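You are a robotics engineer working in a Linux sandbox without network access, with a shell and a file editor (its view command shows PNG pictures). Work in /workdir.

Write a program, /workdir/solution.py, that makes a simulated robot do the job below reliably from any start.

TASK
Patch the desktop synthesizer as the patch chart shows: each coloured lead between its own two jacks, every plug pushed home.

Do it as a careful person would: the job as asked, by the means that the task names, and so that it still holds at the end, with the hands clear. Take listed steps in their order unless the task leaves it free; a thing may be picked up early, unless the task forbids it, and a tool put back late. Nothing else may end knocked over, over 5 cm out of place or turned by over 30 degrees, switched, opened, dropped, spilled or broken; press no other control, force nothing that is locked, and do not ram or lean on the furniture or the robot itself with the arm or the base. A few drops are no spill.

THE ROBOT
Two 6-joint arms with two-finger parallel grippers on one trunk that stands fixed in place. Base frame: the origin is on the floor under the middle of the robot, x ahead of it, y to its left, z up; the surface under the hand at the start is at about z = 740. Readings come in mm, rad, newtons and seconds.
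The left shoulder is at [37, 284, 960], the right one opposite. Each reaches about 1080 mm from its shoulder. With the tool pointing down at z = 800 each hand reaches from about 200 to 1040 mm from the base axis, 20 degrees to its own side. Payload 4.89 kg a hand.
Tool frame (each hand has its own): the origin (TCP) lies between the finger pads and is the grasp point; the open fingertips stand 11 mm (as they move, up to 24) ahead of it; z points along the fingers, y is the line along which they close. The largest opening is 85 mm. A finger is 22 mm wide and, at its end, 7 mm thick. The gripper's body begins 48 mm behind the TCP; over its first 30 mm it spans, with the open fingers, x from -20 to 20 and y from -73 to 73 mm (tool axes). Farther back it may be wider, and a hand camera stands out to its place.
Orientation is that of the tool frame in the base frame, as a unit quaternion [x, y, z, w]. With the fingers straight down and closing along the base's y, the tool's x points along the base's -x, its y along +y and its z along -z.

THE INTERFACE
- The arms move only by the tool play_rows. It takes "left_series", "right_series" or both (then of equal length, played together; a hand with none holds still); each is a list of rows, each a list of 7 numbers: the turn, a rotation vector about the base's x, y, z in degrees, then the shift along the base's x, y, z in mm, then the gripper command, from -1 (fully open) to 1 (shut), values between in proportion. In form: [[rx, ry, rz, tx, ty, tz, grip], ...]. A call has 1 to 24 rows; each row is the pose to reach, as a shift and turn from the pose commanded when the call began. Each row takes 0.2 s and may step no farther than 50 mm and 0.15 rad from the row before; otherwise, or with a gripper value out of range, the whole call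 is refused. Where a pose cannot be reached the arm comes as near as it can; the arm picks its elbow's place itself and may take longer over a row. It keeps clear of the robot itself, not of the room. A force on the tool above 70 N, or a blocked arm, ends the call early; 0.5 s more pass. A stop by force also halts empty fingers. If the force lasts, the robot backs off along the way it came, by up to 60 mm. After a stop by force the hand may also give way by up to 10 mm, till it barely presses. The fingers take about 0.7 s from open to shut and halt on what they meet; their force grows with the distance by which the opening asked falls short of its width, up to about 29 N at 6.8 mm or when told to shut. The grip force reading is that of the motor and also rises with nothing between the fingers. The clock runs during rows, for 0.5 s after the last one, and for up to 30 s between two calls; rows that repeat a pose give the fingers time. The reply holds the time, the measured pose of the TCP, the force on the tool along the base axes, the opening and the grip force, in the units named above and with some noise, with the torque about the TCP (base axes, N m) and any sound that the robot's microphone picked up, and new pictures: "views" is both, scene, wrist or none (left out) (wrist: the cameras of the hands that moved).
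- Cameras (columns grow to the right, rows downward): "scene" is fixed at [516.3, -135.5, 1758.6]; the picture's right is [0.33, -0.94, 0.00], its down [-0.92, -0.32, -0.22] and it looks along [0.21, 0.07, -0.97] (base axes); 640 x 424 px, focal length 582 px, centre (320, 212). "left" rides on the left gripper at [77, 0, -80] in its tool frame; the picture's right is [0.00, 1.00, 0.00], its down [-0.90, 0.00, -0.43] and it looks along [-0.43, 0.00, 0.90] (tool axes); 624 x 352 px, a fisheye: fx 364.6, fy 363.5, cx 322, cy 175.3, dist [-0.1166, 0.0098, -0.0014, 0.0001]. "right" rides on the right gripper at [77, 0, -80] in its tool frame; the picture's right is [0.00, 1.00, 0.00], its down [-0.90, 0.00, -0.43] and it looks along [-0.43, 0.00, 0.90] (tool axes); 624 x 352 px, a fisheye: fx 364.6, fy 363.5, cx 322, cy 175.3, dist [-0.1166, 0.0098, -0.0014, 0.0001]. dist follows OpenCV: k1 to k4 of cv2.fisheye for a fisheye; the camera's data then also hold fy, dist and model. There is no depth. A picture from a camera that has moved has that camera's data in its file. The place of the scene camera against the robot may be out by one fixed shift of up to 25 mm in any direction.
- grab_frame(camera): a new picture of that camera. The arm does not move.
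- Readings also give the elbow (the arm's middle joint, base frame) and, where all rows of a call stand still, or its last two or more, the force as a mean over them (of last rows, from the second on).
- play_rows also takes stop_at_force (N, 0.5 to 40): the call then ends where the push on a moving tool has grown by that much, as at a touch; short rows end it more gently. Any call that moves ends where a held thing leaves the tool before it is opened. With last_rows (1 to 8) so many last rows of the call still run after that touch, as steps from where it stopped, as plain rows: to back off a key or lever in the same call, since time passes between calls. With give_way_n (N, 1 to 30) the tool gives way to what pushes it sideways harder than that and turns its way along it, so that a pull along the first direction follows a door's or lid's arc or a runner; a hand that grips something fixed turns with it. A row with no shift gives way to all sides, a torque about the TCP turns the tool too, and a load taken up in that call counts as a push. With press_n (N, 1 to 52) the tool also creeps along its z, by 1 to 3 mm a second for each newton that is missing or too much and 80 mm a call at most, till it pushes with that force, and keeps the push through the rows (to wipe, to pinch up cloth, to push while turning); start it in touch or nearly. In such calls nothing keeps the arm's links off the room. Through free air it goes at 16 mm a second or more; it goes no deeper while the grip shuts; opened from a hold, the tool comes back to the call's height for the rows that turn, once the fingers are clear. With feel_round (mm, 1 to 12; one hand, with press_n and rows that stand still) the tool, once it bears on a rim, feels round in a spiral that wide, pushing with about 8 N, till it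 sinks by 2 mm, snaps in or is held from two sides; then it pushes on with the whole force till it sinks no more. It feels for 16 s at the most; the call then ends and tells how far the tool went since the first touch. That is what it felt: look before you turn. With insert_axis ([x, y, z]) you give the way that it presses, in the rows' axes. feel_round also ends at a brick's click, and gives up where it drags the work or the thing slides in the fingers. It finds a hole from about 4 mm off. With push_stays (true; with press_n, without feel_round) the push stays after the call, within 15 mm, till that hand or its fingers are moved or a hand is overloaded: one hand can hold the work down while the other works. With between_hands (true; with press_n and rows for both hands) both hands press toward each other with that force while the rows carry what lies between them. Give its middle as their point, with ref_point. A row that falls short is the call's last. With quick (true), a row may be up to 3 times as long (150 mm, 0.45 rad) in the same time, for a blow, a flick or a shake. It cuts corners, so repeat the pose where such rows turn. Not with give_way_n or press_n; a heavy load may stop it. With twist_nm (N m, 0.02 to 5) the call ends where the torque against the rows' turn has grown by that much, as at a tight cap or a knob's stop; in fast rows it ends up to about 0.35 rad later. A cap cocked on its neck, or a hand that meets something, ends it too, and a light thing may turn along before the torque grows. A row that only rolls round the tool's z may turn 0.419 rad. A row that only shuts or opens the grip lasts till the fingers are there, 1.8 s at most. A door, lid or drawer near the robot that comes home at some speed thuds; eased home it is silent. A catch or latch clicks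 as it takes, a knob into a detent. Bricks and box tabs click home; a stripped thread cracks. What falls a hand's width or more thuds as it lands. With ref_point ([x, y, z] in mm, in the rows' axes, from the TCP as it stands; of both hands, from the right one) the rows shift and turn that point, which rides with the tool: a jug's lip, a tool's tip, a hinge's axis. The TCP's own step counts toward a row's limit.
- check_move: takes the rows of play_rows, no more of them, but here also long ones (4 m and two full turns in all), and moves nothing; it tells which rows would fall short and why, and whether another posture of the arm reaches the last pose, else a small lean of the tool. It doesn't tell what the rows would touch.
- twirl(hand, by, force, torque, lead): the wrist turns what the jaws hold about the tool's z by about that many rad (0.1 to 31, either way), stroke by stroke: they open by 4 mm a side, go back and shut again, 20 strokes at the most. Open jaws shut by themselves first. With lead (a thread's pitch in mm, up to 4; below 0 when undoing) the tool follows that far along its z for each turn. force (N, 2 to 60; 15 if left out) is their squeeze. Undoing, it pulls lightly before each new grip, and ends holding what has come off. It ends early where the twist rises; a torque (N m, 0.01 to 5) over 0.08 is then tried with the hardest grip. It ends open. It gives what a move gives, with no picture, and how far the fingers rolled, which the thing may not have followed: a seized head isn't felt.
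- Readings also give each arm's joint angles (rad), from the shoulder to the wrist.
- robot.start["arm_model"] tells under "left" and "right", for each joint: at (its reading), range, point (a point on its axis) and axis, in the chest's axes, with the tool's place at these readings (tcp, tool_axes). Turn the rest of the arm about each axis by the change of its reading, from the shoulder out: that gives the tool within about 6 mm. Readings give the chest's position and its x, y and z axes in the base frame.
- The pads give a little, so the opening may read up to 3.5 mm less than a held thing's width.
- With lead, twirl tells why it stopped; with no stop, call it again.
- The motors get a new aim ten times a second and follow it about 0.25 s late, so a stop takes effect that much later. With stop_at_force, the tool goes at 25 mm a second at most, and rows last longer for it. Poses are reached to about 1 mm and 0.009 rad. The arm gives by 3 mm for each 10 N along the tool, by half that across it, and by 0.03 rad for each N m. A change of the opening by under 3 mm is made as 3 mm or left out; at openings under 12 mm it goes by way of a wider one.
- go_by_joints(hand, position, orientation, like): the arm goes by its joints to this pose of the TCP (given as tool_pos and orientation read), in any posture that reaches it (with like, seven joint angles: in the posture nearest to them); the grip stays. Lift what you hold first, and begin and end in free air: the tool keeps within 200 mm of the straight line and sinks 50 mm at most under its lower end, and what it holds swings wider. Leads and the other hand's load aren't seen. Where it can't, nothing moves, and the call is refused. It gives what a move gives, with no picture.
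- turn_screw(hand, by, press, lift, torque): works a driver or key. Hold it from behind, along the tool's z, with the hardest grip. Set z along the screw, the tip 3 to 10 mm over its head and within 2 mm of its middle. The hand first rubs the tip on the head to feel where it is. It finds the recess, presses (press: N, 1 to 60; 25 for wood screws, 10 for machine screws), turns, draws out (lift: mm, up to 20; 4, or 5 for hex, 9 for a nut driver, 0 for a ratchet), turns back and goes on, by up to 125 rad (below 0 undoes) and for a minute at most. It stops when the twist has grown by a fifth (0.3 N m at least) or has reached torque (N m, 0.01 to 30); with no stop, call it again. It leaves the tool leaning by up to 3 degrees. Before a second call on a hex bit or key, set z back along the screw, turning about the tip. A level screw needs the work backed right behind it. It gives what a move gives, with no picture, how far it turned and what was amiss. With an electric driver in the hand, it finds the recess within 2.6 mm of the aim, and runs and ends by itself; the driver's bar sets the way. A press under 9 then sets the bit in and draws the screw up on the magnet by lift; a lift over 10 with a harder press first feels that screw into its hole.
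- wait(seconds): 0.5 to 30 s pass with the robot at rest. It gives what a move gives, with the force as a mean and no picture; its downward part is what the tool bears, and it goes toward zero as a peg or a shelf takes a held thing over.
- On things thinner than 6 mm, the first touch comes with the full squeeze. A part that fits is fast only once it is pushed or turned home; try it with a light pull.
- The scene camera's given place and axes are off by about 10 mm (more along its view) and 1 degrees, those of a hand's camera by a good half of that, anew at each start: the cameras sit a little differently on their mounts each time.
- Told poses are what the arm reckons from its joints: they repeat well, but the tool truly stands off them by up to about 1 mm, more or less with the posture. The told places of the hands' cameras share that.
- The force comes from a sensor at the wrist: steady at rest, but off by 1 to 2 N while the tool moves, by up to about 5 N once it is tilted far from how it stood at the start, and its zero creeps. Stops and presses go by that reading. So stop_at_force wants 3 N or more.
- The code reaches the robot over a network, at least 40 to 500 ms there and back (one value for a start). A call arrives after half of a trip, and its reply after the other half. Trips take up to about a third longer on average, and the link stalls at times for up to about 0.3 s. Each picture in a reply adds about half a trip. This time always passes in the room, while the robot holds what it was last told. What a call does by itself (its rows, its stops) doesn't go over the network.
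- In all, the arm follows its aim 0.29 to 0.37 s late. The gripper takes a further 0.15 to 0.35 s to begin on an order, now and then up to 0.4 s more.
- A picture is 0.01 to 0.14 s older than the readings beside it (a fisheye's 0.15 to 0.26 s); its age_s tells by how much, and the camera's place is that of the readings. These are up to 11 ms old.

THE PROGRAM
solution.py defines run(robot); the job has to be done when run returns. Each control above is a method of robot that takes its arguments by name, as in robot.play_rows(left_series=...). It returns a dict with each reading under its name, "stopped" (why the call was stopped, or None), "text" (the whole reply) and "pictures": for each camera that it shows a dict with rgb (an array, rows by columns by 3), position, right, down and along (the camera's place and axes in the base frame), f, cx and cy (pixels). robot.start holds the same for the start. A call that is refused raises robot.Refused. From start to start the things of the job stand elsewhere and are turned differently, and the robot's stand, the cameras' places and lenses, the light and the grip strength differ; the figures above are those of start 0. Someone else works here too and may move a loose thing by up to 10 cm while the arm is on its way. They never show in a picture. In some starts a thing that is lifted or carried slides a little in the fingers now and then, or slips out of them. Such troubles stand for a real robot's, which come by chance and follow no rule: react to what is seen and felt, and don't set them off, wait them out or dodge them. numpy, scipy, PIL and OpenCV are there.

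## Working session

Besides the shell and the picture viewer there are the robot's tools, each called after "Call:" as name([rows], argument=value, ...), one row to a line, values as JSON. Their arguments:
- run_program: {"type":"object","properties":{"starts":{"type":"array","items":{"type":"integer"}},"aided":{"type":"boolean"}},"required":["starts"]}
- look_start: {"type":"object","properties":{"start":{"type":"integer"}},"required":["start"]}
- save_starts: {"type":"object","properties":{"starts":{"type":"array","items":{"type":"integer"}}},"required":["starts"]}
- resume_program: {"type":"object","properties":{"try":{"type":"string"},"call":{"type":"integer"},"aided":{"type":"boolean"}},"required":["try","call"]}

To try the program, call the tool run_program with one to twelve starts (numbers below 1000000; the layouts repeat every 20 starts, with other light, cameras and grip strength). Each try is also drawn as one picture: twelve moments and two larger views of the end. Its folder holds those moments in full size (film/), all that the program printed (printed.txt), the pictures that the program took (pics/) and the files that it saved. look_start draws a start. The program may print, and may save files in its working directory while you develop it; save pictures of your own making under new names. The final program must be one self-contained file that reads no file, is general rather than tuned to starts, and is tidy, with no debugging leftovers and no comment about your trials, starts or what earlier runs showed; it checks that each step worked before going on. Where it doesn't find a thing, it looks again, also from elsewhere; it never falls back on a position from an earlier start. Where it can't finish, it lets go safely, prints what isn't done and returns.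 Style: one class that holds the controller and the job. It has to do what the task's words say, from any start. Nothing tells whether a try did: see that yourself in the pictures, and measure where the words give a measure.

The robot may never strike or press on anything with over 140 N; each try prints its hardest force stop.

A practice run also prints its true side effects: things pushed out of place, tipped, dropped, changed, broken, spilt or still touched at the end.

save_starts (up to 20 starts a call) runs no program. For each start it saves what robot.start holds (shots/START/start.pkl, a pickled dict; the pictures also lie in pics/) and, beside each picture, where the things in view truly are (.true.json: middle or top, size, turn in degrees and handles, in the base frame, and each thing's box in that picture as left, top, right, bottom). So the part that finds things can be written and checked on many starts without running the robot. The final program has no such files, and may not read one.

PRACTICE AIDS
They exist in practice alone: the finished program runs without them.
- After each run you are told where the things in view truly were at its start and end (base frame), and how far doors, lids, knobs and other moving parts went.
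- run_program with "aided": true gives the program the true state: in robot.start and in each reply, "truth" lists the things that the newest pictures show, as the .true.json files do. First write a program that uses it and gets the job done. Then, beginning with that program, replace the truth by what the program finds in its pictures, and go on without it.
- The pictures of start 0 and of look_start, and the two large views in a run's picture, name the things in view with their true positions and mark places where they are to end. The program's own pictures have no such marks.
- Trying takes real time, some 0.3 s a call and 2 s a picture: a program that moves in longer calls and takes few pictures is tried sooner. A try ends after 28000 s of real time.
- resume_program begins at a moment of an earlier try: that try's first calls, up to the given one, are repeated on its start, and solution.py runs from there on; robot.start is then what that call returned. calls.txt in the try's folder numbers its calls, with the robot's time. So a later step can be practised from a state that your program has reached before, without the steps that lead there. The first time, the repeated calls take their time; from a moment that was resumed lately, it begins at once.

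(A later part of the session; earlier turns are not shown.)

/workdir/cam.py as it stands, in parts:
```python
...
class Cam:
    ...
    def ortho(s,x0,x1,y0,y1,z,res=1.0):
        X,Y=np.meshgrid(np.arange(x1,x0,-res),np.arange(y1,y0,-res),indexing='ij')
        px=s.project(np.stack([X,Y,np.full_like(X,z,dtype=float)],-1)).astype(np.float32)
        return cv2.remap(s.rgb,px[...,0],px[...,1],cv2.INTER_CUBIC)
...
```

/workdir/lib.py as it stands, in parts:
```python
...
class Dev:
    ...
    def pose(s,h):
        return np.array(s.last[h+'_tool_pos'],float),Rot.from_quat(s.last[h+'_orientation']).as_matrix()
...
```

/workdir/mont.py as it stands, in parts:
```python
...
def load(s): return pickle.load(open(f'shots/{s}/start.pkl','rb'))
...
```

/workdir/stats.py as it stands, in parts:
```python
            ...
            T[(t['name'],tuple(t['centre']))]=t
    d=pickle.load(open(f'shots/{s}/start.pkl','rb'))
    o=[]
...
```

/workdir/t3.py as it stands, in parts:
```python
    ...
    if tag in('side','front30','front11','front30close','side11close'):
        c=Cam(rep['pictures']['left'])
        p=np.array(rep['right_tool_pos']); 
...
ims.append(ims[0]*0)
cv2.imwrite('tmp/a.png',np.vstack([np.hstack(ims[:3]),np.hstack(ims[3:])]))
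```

Call:
save_starts(starts=[20,21,22,23,24,25,26,27,28,29,30,31,32,33,34,35,36,37,38,39])

```text
shots/20: start.pkl, pics/000_scene.true.json, pics/000_right.true.json, pics/000_left.true.json
shots/21: start.pkl, pics/000_scene.true.json, pics/000_right.true.json, pics/000_left.true.json
shots/22: start.pkl, pics/000_scene.true.json, pics/000_right.true.json, pics/000_left.true.json
shots/23: start.pkl, pics/000_scene.true.json, pics/000_right.true.json, pics/000_left.true.json
shots/24: start.pkl, pics/000_scene.true.json, pics/000_right.true.json, pics/000_left.true.json
shots/25: start.pkl, pics/000_scene.true.json, pics/000_right.true.json, pics/000_left.true.json
shots/26: start.pkl, pics/000_scene.true.json, pics/000_right.true.json, pics/000_left.true.json
shots/27: start.pkl, pics/000_scene.true.json, pics/000_right.true.json, pics/000_left.true.json
shots/28: start.pkl, pics/000_scene.true.json, pics/000_right.true.json, pics/000_left.true.json
shots/29: start.pkl, pics/000_scene.true.json, pics/000_right.true.json, pics/000_left.true.json
shots/30: start.pkl, pics/000_scene.true.json, pics/000_right.true.json, pics/000_left.true.json
shots/31: start.pkl, pics/000_scene.true.json, pics/000_right.true.json, pics/000_left.true.json
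shots/32: start.pkl, pics/000_scene.true.json, pics/000_right.true.json, pics/000_left.true.json
shots/33: start.pkl, pics/000_scene.true.json, pics/000_right.true.json, pics/000_left.true.json
shots/34: start.pkl, pics/000_scene.true.json, pics/000_right.true.json, pics/000_left.true.json
shots/35: start.pkl, pics/000_scene.true.json, pics/000_right.true.json, pics/000_left.true.json
shots/36: start.pkl, pics/000_scene.true.json, pics/000_right.true.json, pics/000_left.true.json
shots/37: start.pkl, pics/000_scene.true.json, pics/000_right.true.json, pics/000_left.true.json
shots/38: start.pkl, pics/000_scene.true.json, pics/000_right.true.json, pics/000_left.true.json
shots/39: start.pkl, pics/000_scene.true.json, pics/000_right.true.json, pics/000_left.true.json
```

```bash
cd /workdir; cat > t4.py <<'E'
from cam import *
import pickle
ims=[]
for s in range(20):
    d=pickle.load(open(f'shots/{s}/start.pkl','rb'))
    row=[]
    for h,sg in (('left',1),('right',-1)):
        c=Cam(d['pictures'][h])
        T=[t for t in json.load(open(f'shots/{s}/pics/000_{h}.true.json'))['things'] if 'plug' in t['name'] and t['name'].split()[0] in (('white','blue','green') if sg>0 else ('red','yellow'))]
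        m=np.mean([t['centre'] for t in T],0)
        w=130 if sg>0 else 100
        row.append(c.ortho(m[0]-110,m[0]+150,m[1]-w,m[1]+w,744,1.2)[:216,:int(2*w/1.2),::-1])
    im=np.hstack(row).copy(); cv2.putText(im,str(s),(3,14),0,0.5,(0,0,0),1); ims.append(im)
cv2.imwrite('tmp/a.png',np.vstack([np.hstack(ims[i:i+4]) for i in range(0,20,4)]))
E
python3 t4.py
```

```text
(no output)
```

View /workdir/tmp/a.png

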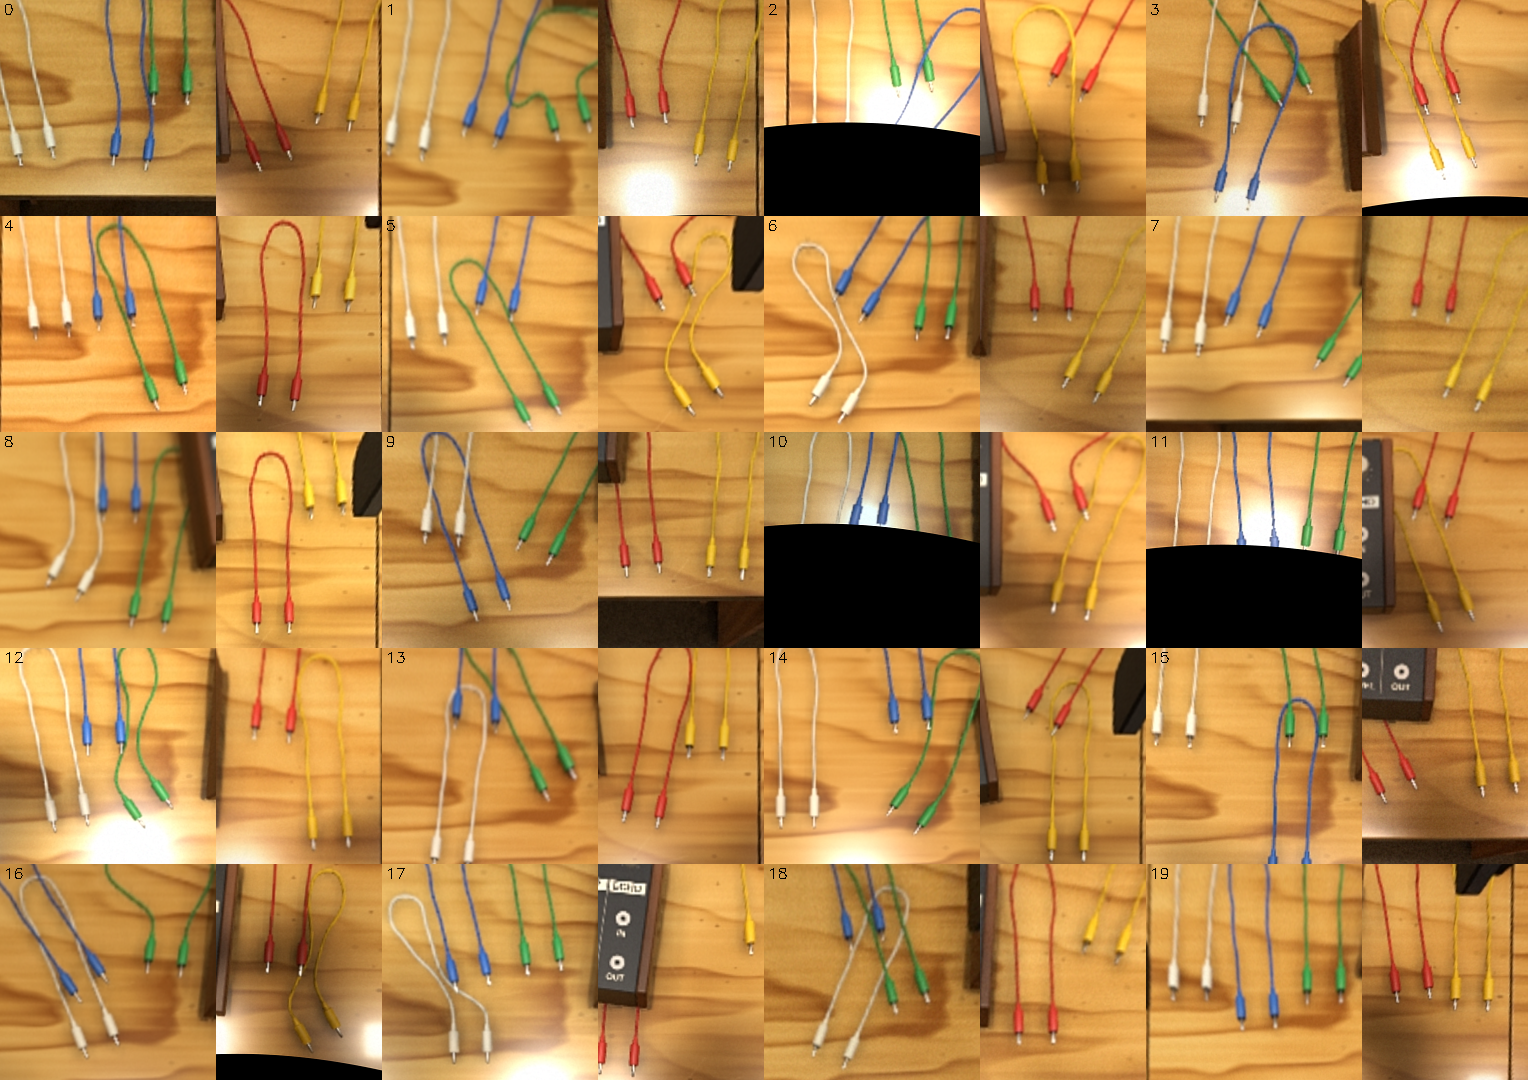

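```bash
cd /workdir; cat > base.py <<'E'
from types import SimpleNamespace

import cv2
import numpy as np
from scipy.optimize import least_squares
from scipy.spatial.transform import Rotation

HANDS = ("left", "right")
SIDE = {"left": 1.0, "right": -1.0}
UP = np.array([0.0, 0.0, 1.0])
TOOL_DOWN = np.diag([-1.0, 1.0, -1.0])
CAMERA_AT = np.array([77.0, 0.0, -80.0])
CAMERA_AXES = Rotation.from_euler("YZ", [-25.5, 90], degrees=True).as_matrix()

JACKS = [(column, row) for column in range(7) for row in range(2)]
JACK_AT = np.array([[-12.0 - 48.0 * row, 42.0 * (3 - column), 0.0] for column, row in JACKS])
SYNTH_HEIGHT = 50.0


def unit(v):
    v = np.asarray(v, float)
    return v / np.maximum(np.linalg.norm(v, axis=-1, keepdims=True), 1e-9)


def turn(axes, *degrees):
    return Rotation.from_euler(axes, degrees if len(axes) > 1 else degrees[0], degrees=True).as_matrix()


def from_rotvec(v):
    return Rotation.from_rotvec(v).as_matrix()


def rotvec(matrix):
    return Rotation.from_matrix(matrix).as_rotvec()


def make_view(name, picture):
    """A picture with its camera's told pose and lens."""
    u, _, vt = np.linalg.svd(np.array([picture["right"], picture["down"], picture["along"]], float).T)
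    return SimpleNamespace(
        name=name, rgb=picture["rgb"], pos=np.array(picture["position"], float), axes=u @ vt,
        focal=np.array([picture["f"], picture.get("fy", picture["f"])]),
        centre=np.array([picture["cx"], picture["cy"]]),
        dist=picture["dist"] if picture.get("model") == "fisheye" else None)


def remounted(view, mount):
    """The view with its camera shifted (mm) and turned (degrees) on its mount."""
    return SimpleNamespace(**{**vars(view), "pos": view.pos + view.axes @ mount[:3],
                              "axes": view.axes @ from_rotvec(np.radians(mount[3:]))})


def lens(view, angle):
    if view.dist is None:
        return np.tan(np.minimum(angle, 1.4))
    k, t = view.dist, np.minimum(angle, 1.4) ** 2
    return angle * (1 + t * (k[0] + t * (k[1] + t * (k[2] + t * k[3]))))


def project(view, points):
    q = (points - view.pos) @ view.axes
    radius = np.maximum(np.hypot(q[..., 0], q[..., 1]), 1e-9)
    return q[..., :2] * (lens(view, np.arctan2(radius, q[..., 2])) / radius)[..., None] * view.focal + view.centre


def rays(view, pixels):
    m = (np.asarray(pixels, float) - view.centre) / view.focal
    angles = np.linspace(0, 1.4, 500)
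    angle = np.interp(np.linalg.norm(m, axis=-1), lens(view, angles), angles)[..., None]
    return np.concatenate([unit(m) * np.sin(angle), np.cos(angle)], -1) @ view.axes.T


def sample(image, pixels, outside=0):
    grid = pixels.astype(np.float32).reshape(-1, pixels.shape[-2], 2)
    values = cv2.remap(image, grid, None, cv2.INTER_LINEAR, borderValue=(outside,) * 4)
    return values.reshape(pixels.shape[:-1] + image.shape[2:])


def plane_points(origin, axes, half_x, half_y, step):
    """A raster of points on the plane through origin that the first two axes span."""
    a, b = np.meshgrid(np.arange(-half_x, half_x + step / 2, step),
                       np.arange(-half_y, half_y + step / 2, step), indexing="ij")
    return origin + a[..., None] * axes[:, 0] + b[..., None] * axes[:, 1]


def ring_response(view, points, step):
    """How much each raster point looks like the middle of a jack's bright ring."""
    grey = sample(np.log(view.rgb.mean(2, dtype=np.float32) + 10), project(view, points), 3.5)
    radius = np.hypot(*np.meshgrid(*[np.arange(-int(11 / step), int(11 / step) + 1) * step] * 2))
    ring = (np.clip((8.0 - radius) / step + 0.5, 0, 1) * np.clip((radius - 2.2) / step + 0.5, 0, 1)).astype(np.float32)
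    ring -= ring.mean()
    mean = cv2.blur(grey, ring.shape)
    spread = np.sqrt(np.maximum(cv2.blur(grey * grey, ring.shape) - mean * mean, 0.01))
    return cv2.filter2D(grey, -1, ring) / (spread * ring.std() * ring.size)


def peaks(response, points, window, least):
    """Local maxima of a raster, placed to a fraction of its step."""
    top = (response >= cv2.dilate(response, np.ones((window, window), np.uint8))) & (response > least)
    top[[0, -1]] = top[:, [0, -1]] = False
    i, j = np.nonzero(top)
    found = points[i, j]
    for di, dj in ((1, 0), (0, 1)):
        before, at, after = response[i - di, j - dj], response[i, j], response[i + di, j + dj]
        found = found + ((before - after) / (2 * (before + after - 2 * at) - 1e-9))[:, None] * (points[di, dj] - points[0, 0])
    return found, response[i, j]


def jack_points(synth):
    """All jack mouths for the synthesizer's pose [x, y, z, yaw in degrees]."""
    return synth[:3] + JACK_AT @ turn("z", synth[3]).T


def find_synth(view, around, reach):
    """Search a view for the grid of jacks; gives how many jacks support it, and the pose."""
    points = plane_points(around, np.eye(3), *reach, 1.5)
    rings, _ = peaks(ring_response(view, points, 1.5), points, 11, 0.7)
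    if len(rings) < 4:
        return 0, None
    grey = view.rgb.mean(2, dtype=np.float32)
    best = (0, None)
    gaps = rings[:, None] - rings[None]
    for a, b in zip(*np.nonzero(abs(np.linalg.norm(gaps, axis=2) - 42) < 3)):
        yaw = np.degrees(np.arctan2(-gaps[a, b, 0], gaps[a, b, 1]))
        for offset in JACK_AT if abs(yaw) < 60 else ():
            synth = np.append(rings[a] - turn("z", yaw) @ offset, yaw)
            for _ in range(2):
                distance = np.linalg.norm(jack_points(synth)[:, None] - rings, axis=2)
                hit = distance.min(1) < 7
                if hit.sum() < 4:
                    break
                model, seen = JACK_AT[hit] @ [1, 1j, 0], rings[distance.argmin(1)[hit]] @ [1, 1j, 0]
                spin = np.angle(np.vdot(model - model.mean(), seen - seen.mean()))
                middle = seen.mean() - model.mean() * np.exp(1j * spin)
                synth = np.array([middle.real, middle.imag, around[2], np.degrees(spin)])
            else:
                # The bright name strip behind the far row and the dark panel before it fix the row and column.
                strip, panel = (sample(grey, project(view, jack_points(synth)[::2] + turn("z", synth[3]) @ [x, y, 0]))
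                                for x, y in ((33, 15), (16, 12)))
                support = hit.sum() + 0.5 * np.sum(strip > 1.5 * panel + 5)
                if support > best[0]:
                    best = (support, synth)
    return best


def jack_sightings(view, synth):
    """Indices and pixels of the jacks that a view shows near where they are expected."""
    points = plane_points(synth[:3] + turn("z", synth[3]) @ [-36, 0, 0], turn("z", synth[3]), 54, 156, 0.5)
    rings, _ = peaks(ring_response(view, points, 0.5), points, 21, 0.82)
    if not len(rings):
        return np.zeros(0, int), np.zeros((0, 2))
    distance = np.linalg.norm(jack_points(synth)[:, None] - rings, axis=2)
    index = np.flatnonzero(distance.min(1) < 17)
    return index, project(view, rings[distance.argmin(1)[index]])


def gaze(eye, target, yaw):
    """Tool pose that puts the hand camera at eye, looking at target, the hand facing yaw."""
    along = unit(np.asarray(target, float) - eye)
    right = turn("z", yaw)[:, 1]
    right = unit(right - along * (right @ along))
    axes = np.array([right, np.cross(along, right), along]).T @ CAMERA_AXES.T
    return eye - axes @ CAMERA_AT, axes
E
cat > t5.py <<'E'
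from base import *
import pickle,time
print(CAMERA_AXES.round(3))
for s in range(40):
    d=pickle.load(open(f'shots/{s}/start.pkl','rb')); t=time.time(); o=[]
    for c in ('scene','left','right'):
        n,sy=find_synth(make_view(c,d['pictures'][c]),np.array([720,0,790.]),(300,500))
        o.append('%s %4.1f %s'%(c,n,None if sy is None else sy[[0,1,3]].round(0)))
    print(s,' | '.join(o),round(time.time()-t,1))
E
python3 t5.py
```

```text
[[ 0.    -0.903 -0.431]
 [ 1.     0.     0.   ]
 [ 0.    -0.431  0.903]]
0 scene 17.0 [ 755. -158.    4.] | left 17.0 [ 732. -159.    3.] | right 17.0 [ 730. -164.    3.] 0.4
1 scene 17.0 [749.  -5.   1.] | left 17.0 [745. -10.  -1.] | right 17.5 [747. -16.   0.] 0.3
2 scene 16.0 [657.  43.   9.] | left 15.5 [633.  49.   9.] | right 17.5 [633.  62.   9.] 0.3
3 scene 17.5 [705. -79.   4.] | left 17.5 [678. -74.   4.] | right 17.5 [685. -84.   4.] 0.3
4 scene 16.5 [ 801. -140.    4.] | left 14.0 [ 814. -150.    5.] | right 16.5 [ 811. -151.    6.] 0.3
5 scene 17.5 [ 809. -146.    3.] | left 17.5 [ 788. -132.    2.] | right 14.5 [ 801. -148.    2.] 0.3
6 scene 17.5 [761. -37.  -1.] | left 14.5 [743. -44.  -2.] | right 17.5 [741. -41.  -3.] 0.2
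7 scene 17.0 [ 771. -102.   -5.] | left 15.5 [787. -99.  -6.] | right 16.0 [775. -88.  -6.] 0.2
8 scene 17.5 [ 821. -106.    9.] | left 10.0 [806. -91.   8.] | right 13.5 [ 815. -102.    8.] 0.2
9 scene 17.5 [775.  30.  -2.] | left 14.5 [792.   6.  -3.] | right 12.0 [780.   2.  -3.] 0.2
10 scene 16.5 [650. -63.   0.] | left 12.0 [641. -41.   0.] | right 17.5 [651. -34.   0.] 0.2
11 scene 16.5 [639. -25.   2.] | left 16.5 [629. -15.  -0.] | right 17.5 [631. -10.   1.] 0.3
12 scene 17.5 [744. -83.  -4.] | left 17.5 [724. -56.  -4.] | right 17.5 [733. -51.  -4.] 0.3
13 scene 17.5 [791. -74.   8.] | left 16.0 [ 778. -100.    7.] | right 16.0 [789. -88.   7.] 0.2
14 scene 17.5 [662. -63.   9.] | left 17.5 [673. -55.   9.] | right 16.0 [674. -59.   9.] 0.3
15 scene 17.5 [ 716. -138.   -3.] | left 17.5 [ 732. -151.   -3.] | right 14.0 [ 731. -146.   -3.] 0.3
16 scene 17.5 [ 744. -131.   -6.] | left 17.5 [ 741. -112.   -6.] | right 17.5 [ 741. -111.   -6.] 0.3
17 scene 17.5 [705.  11.  -8.] | left 17.5 [711. -11.  -7.] | right 16.5 [705. -23.  -7.] 0.3
18 scene 17.0 [818. -87.  -3.] | left 15.5 [828. -88.  -3.] | right 17.5 [833. -98.  -3.] 0.3
19 scene 17.5 [787. -80. -15.] | left 11.5 [795. -98. -14.] | right 17.0 [803. -96. -14.] 0.2
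20 scene 17.5 [ 744. -136.    4.] | left 17.0 [ 735. -166.    4.] | right 16.0 [ 727. -162.    4.] 0.2
21 scene 15.5 [758. -60.  -2.] | left 17.5 [754. -22.   0.] | right 15.5 [758. -13.   2.] 0.2
22 scene 17.5 [625.  77.  10.] | left 17.5 [627.  56.   9.] | right 17.5 [628.  56.   9.] 0.2
23 scene 17.0 [ 667. -104.    5.] | left 15.5 [684. -79.   4.] | right 17.5 [676. -90.   4.] 0.3
24 scene 17.5 [ 809. -124.    6.] | left 17.0 [ 819. -162.    5.] | right 13.5 [ 824. -154.    5.] 0.2
25 scene 16.5 [ 789. -138.    4.] | left 17.5 [ 794. -150.    3.] | right 17.5 [ 788. -148.    3.] 0.3
26 scene  0.0 None | left 17.5 [739. -31.  -2.] | right 17.5 [737. -39.  -2.] 0.2
27 scene 17.5 [ 768. -104.   -6.] | left 17.5 [ 780. -101.   -6.] | right 12.5 [771. -90.  -6.] 0.2
28 scene 17.0 [821. -90.   8.] | left 11.0 [826. -96.   8.] | right 13.5 [816. -90.   8.] 0.2
29 scene 17.5 [798. -19.  -3.] | left 17.5 [787.  11.  -3.] | right 16.0 [779.   2.  -3.] 0.3
30 scene 17.5 [639. -39.   1.] | left 16.5 [627. -52.  -1.] | right 17.0 [642. -29.   0.] 0.3
31 scene 17.0 [611. -10.   1.] | left 16.5 [634. -20.   1.] | right 17.5 [631. -18.   1.] 0.3
32 scene 17.0 [743. -50.  -4.] | left 13.5 [733. -51.  -4.] | right 14.5 [728. -68.  -3.] 0.3
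33 scene 17.5 [ 794. -115.    7.] | left 17.5 [787. -99.   7.] | right 17.5 [ 785. -112.    7.] 0.3
34 scene 16.5 [691. -67.   9.] | left 12.0 [678. -54.  10.] | right 17.5 [679. -55.   9.] 0.3
35 scene 15.5 [ 743. -243.   -3.] | left 16.0 [ 745. -159.   -3.] | right 16.0 [ 740. -148.   -3.] 0.2
36 scene 17.5 [ 749. -122.   -5.] | left 16.5 [ 749. -105.   -5.] | right 17.0 [ 750. -100.   -6.] 0.3
37 scene 17.5 [725.  -9.  -7.] | left 17.5 [713.  -0.  -7.] | right 12.0 [692. -64.  -7.] 0.3
38 scene 16.5 [852. -64.  -3.] | left  0.0 None | right 17.0 [826. -85.  -3.] 0.2
39 scene 15.0 [802. -77. -13.] | left 16.0 [807. -98. -13.] | right 15.5 [800. -89. -14.] 0.3
```

```bash
cd /workdir; cat > solution.py <<'E'
import sys,os,time,pickle
sys.path.insert(0,'/workdir')
from base import *
class P:
    def __init__(self,robot):
        self.robot=robot; self.state=dict(robot.start); self.aim={h:self.pose(h) for h in HANDS}; self.opening={h:85.0 for h in HANDS}; self.log=[]
    def pose(self,hand):
        return np.array(self.state[hand+"_tool_pos"]),Rotation.from_quat(self.state[hand+"_orientation"]).as_matrix()
    def go(self,tag,look=True,**paths):
        series={}
        for hand,path in paths.items():
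            p0,R0=self.aim[hand]; rows=[]
            for p,R in path:
                w=rotvec(R@R0.T); n=int(max(1,np.ceil(np.linalg.norm(p-p0)/48),np.ceil(np.linalg.norm(w)/0.145)))
                rows+=[(p0+(p-p0)*i/n,from_rotvec(w*i/n)@R0) for i in range(1,n+1)]; p0,R0=np.array(p),R
            series[hand]=rows
        n=max(map(len,series.values()))+(1 if look else 0)
        for k in range(0,n,24):
            args={}
            for hand,rows in series.items():
                part=(rows+rows[-1:]*n)[k:min(n,k+24)]; p0,R0=self.aim[hand]
                args[hand+'_series']=[[*map(float,np.degrees(rotvec(R@R0.T))),*map(float,p-p0),1-2*self.opening[hand]/85] for p,R in part]
                self.aim[hand]=part[-1]
            if look and k+24>=n: args['views']='wrist'
            r=self.robot.play_rows(**args); self.state.update(r); self.log.append((tag,r))
        for h in paths: print(tag,h,r['clock'],r['stopped'],(self.pose(h)[0]-self.aim[h][0]).round(1),r[h+'_contact_force'],r[h+'_joint angles'])
        return r
def run(robot):
    t=time.time(); print(time.ctime())
    s=P(robot)
    n,sy=max((find_synth(make_view(c,p),np.array([720,0,790.]),(300,500)) for c,p in robot.start['pictures'].items()),key=lambda x:x[0])
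    def leads(h,k):
        F=turn('z',sy[3]); tgt=np.array([sy[0]-20,sy[1]+SIDE[h]*310,746])
        return gaze(tgt+([0,0,330],[-170,-SIDE[h]*10,270],[-60,SIDE[h]*110,230])[k],tgt,0)
    for h,o in (('right','left'),('left','right')):
        for k in range(3):
            F=turn('z',sy[3]); mid=sy[:3]+F@[-36,0,0]
            if k==0: s.go('leads',**{o:[leads(o,0)]})
            eye,yaw=[([-30,0,230],0),([-70,-SIDE[h]*-80,170],-SIDE[h]*55),([-150,-SIDE[h]*40,90],SIDE[h]*15)][k]
            r=s.go('synth',**{h:[gaze(mid+F@eye,mid,sy[3]+yaw)]},**({o:[leads(o,k)]} if k else {}))
            if k==0:
                n,sy=find_synth(make_view(h,r['pictures'][h]),sy[:3],(160,260)); print(n,sy)
        s.go('chart',**{h:[gaze(sy[:3]+F@[-70,0,230],sy[:3]+F@[260,0,100],sy[3])]})
    pickle.dump(s.log,open('log.pkl','wb'))
    print(time.ctime())
E
```

```text
(no output)
```

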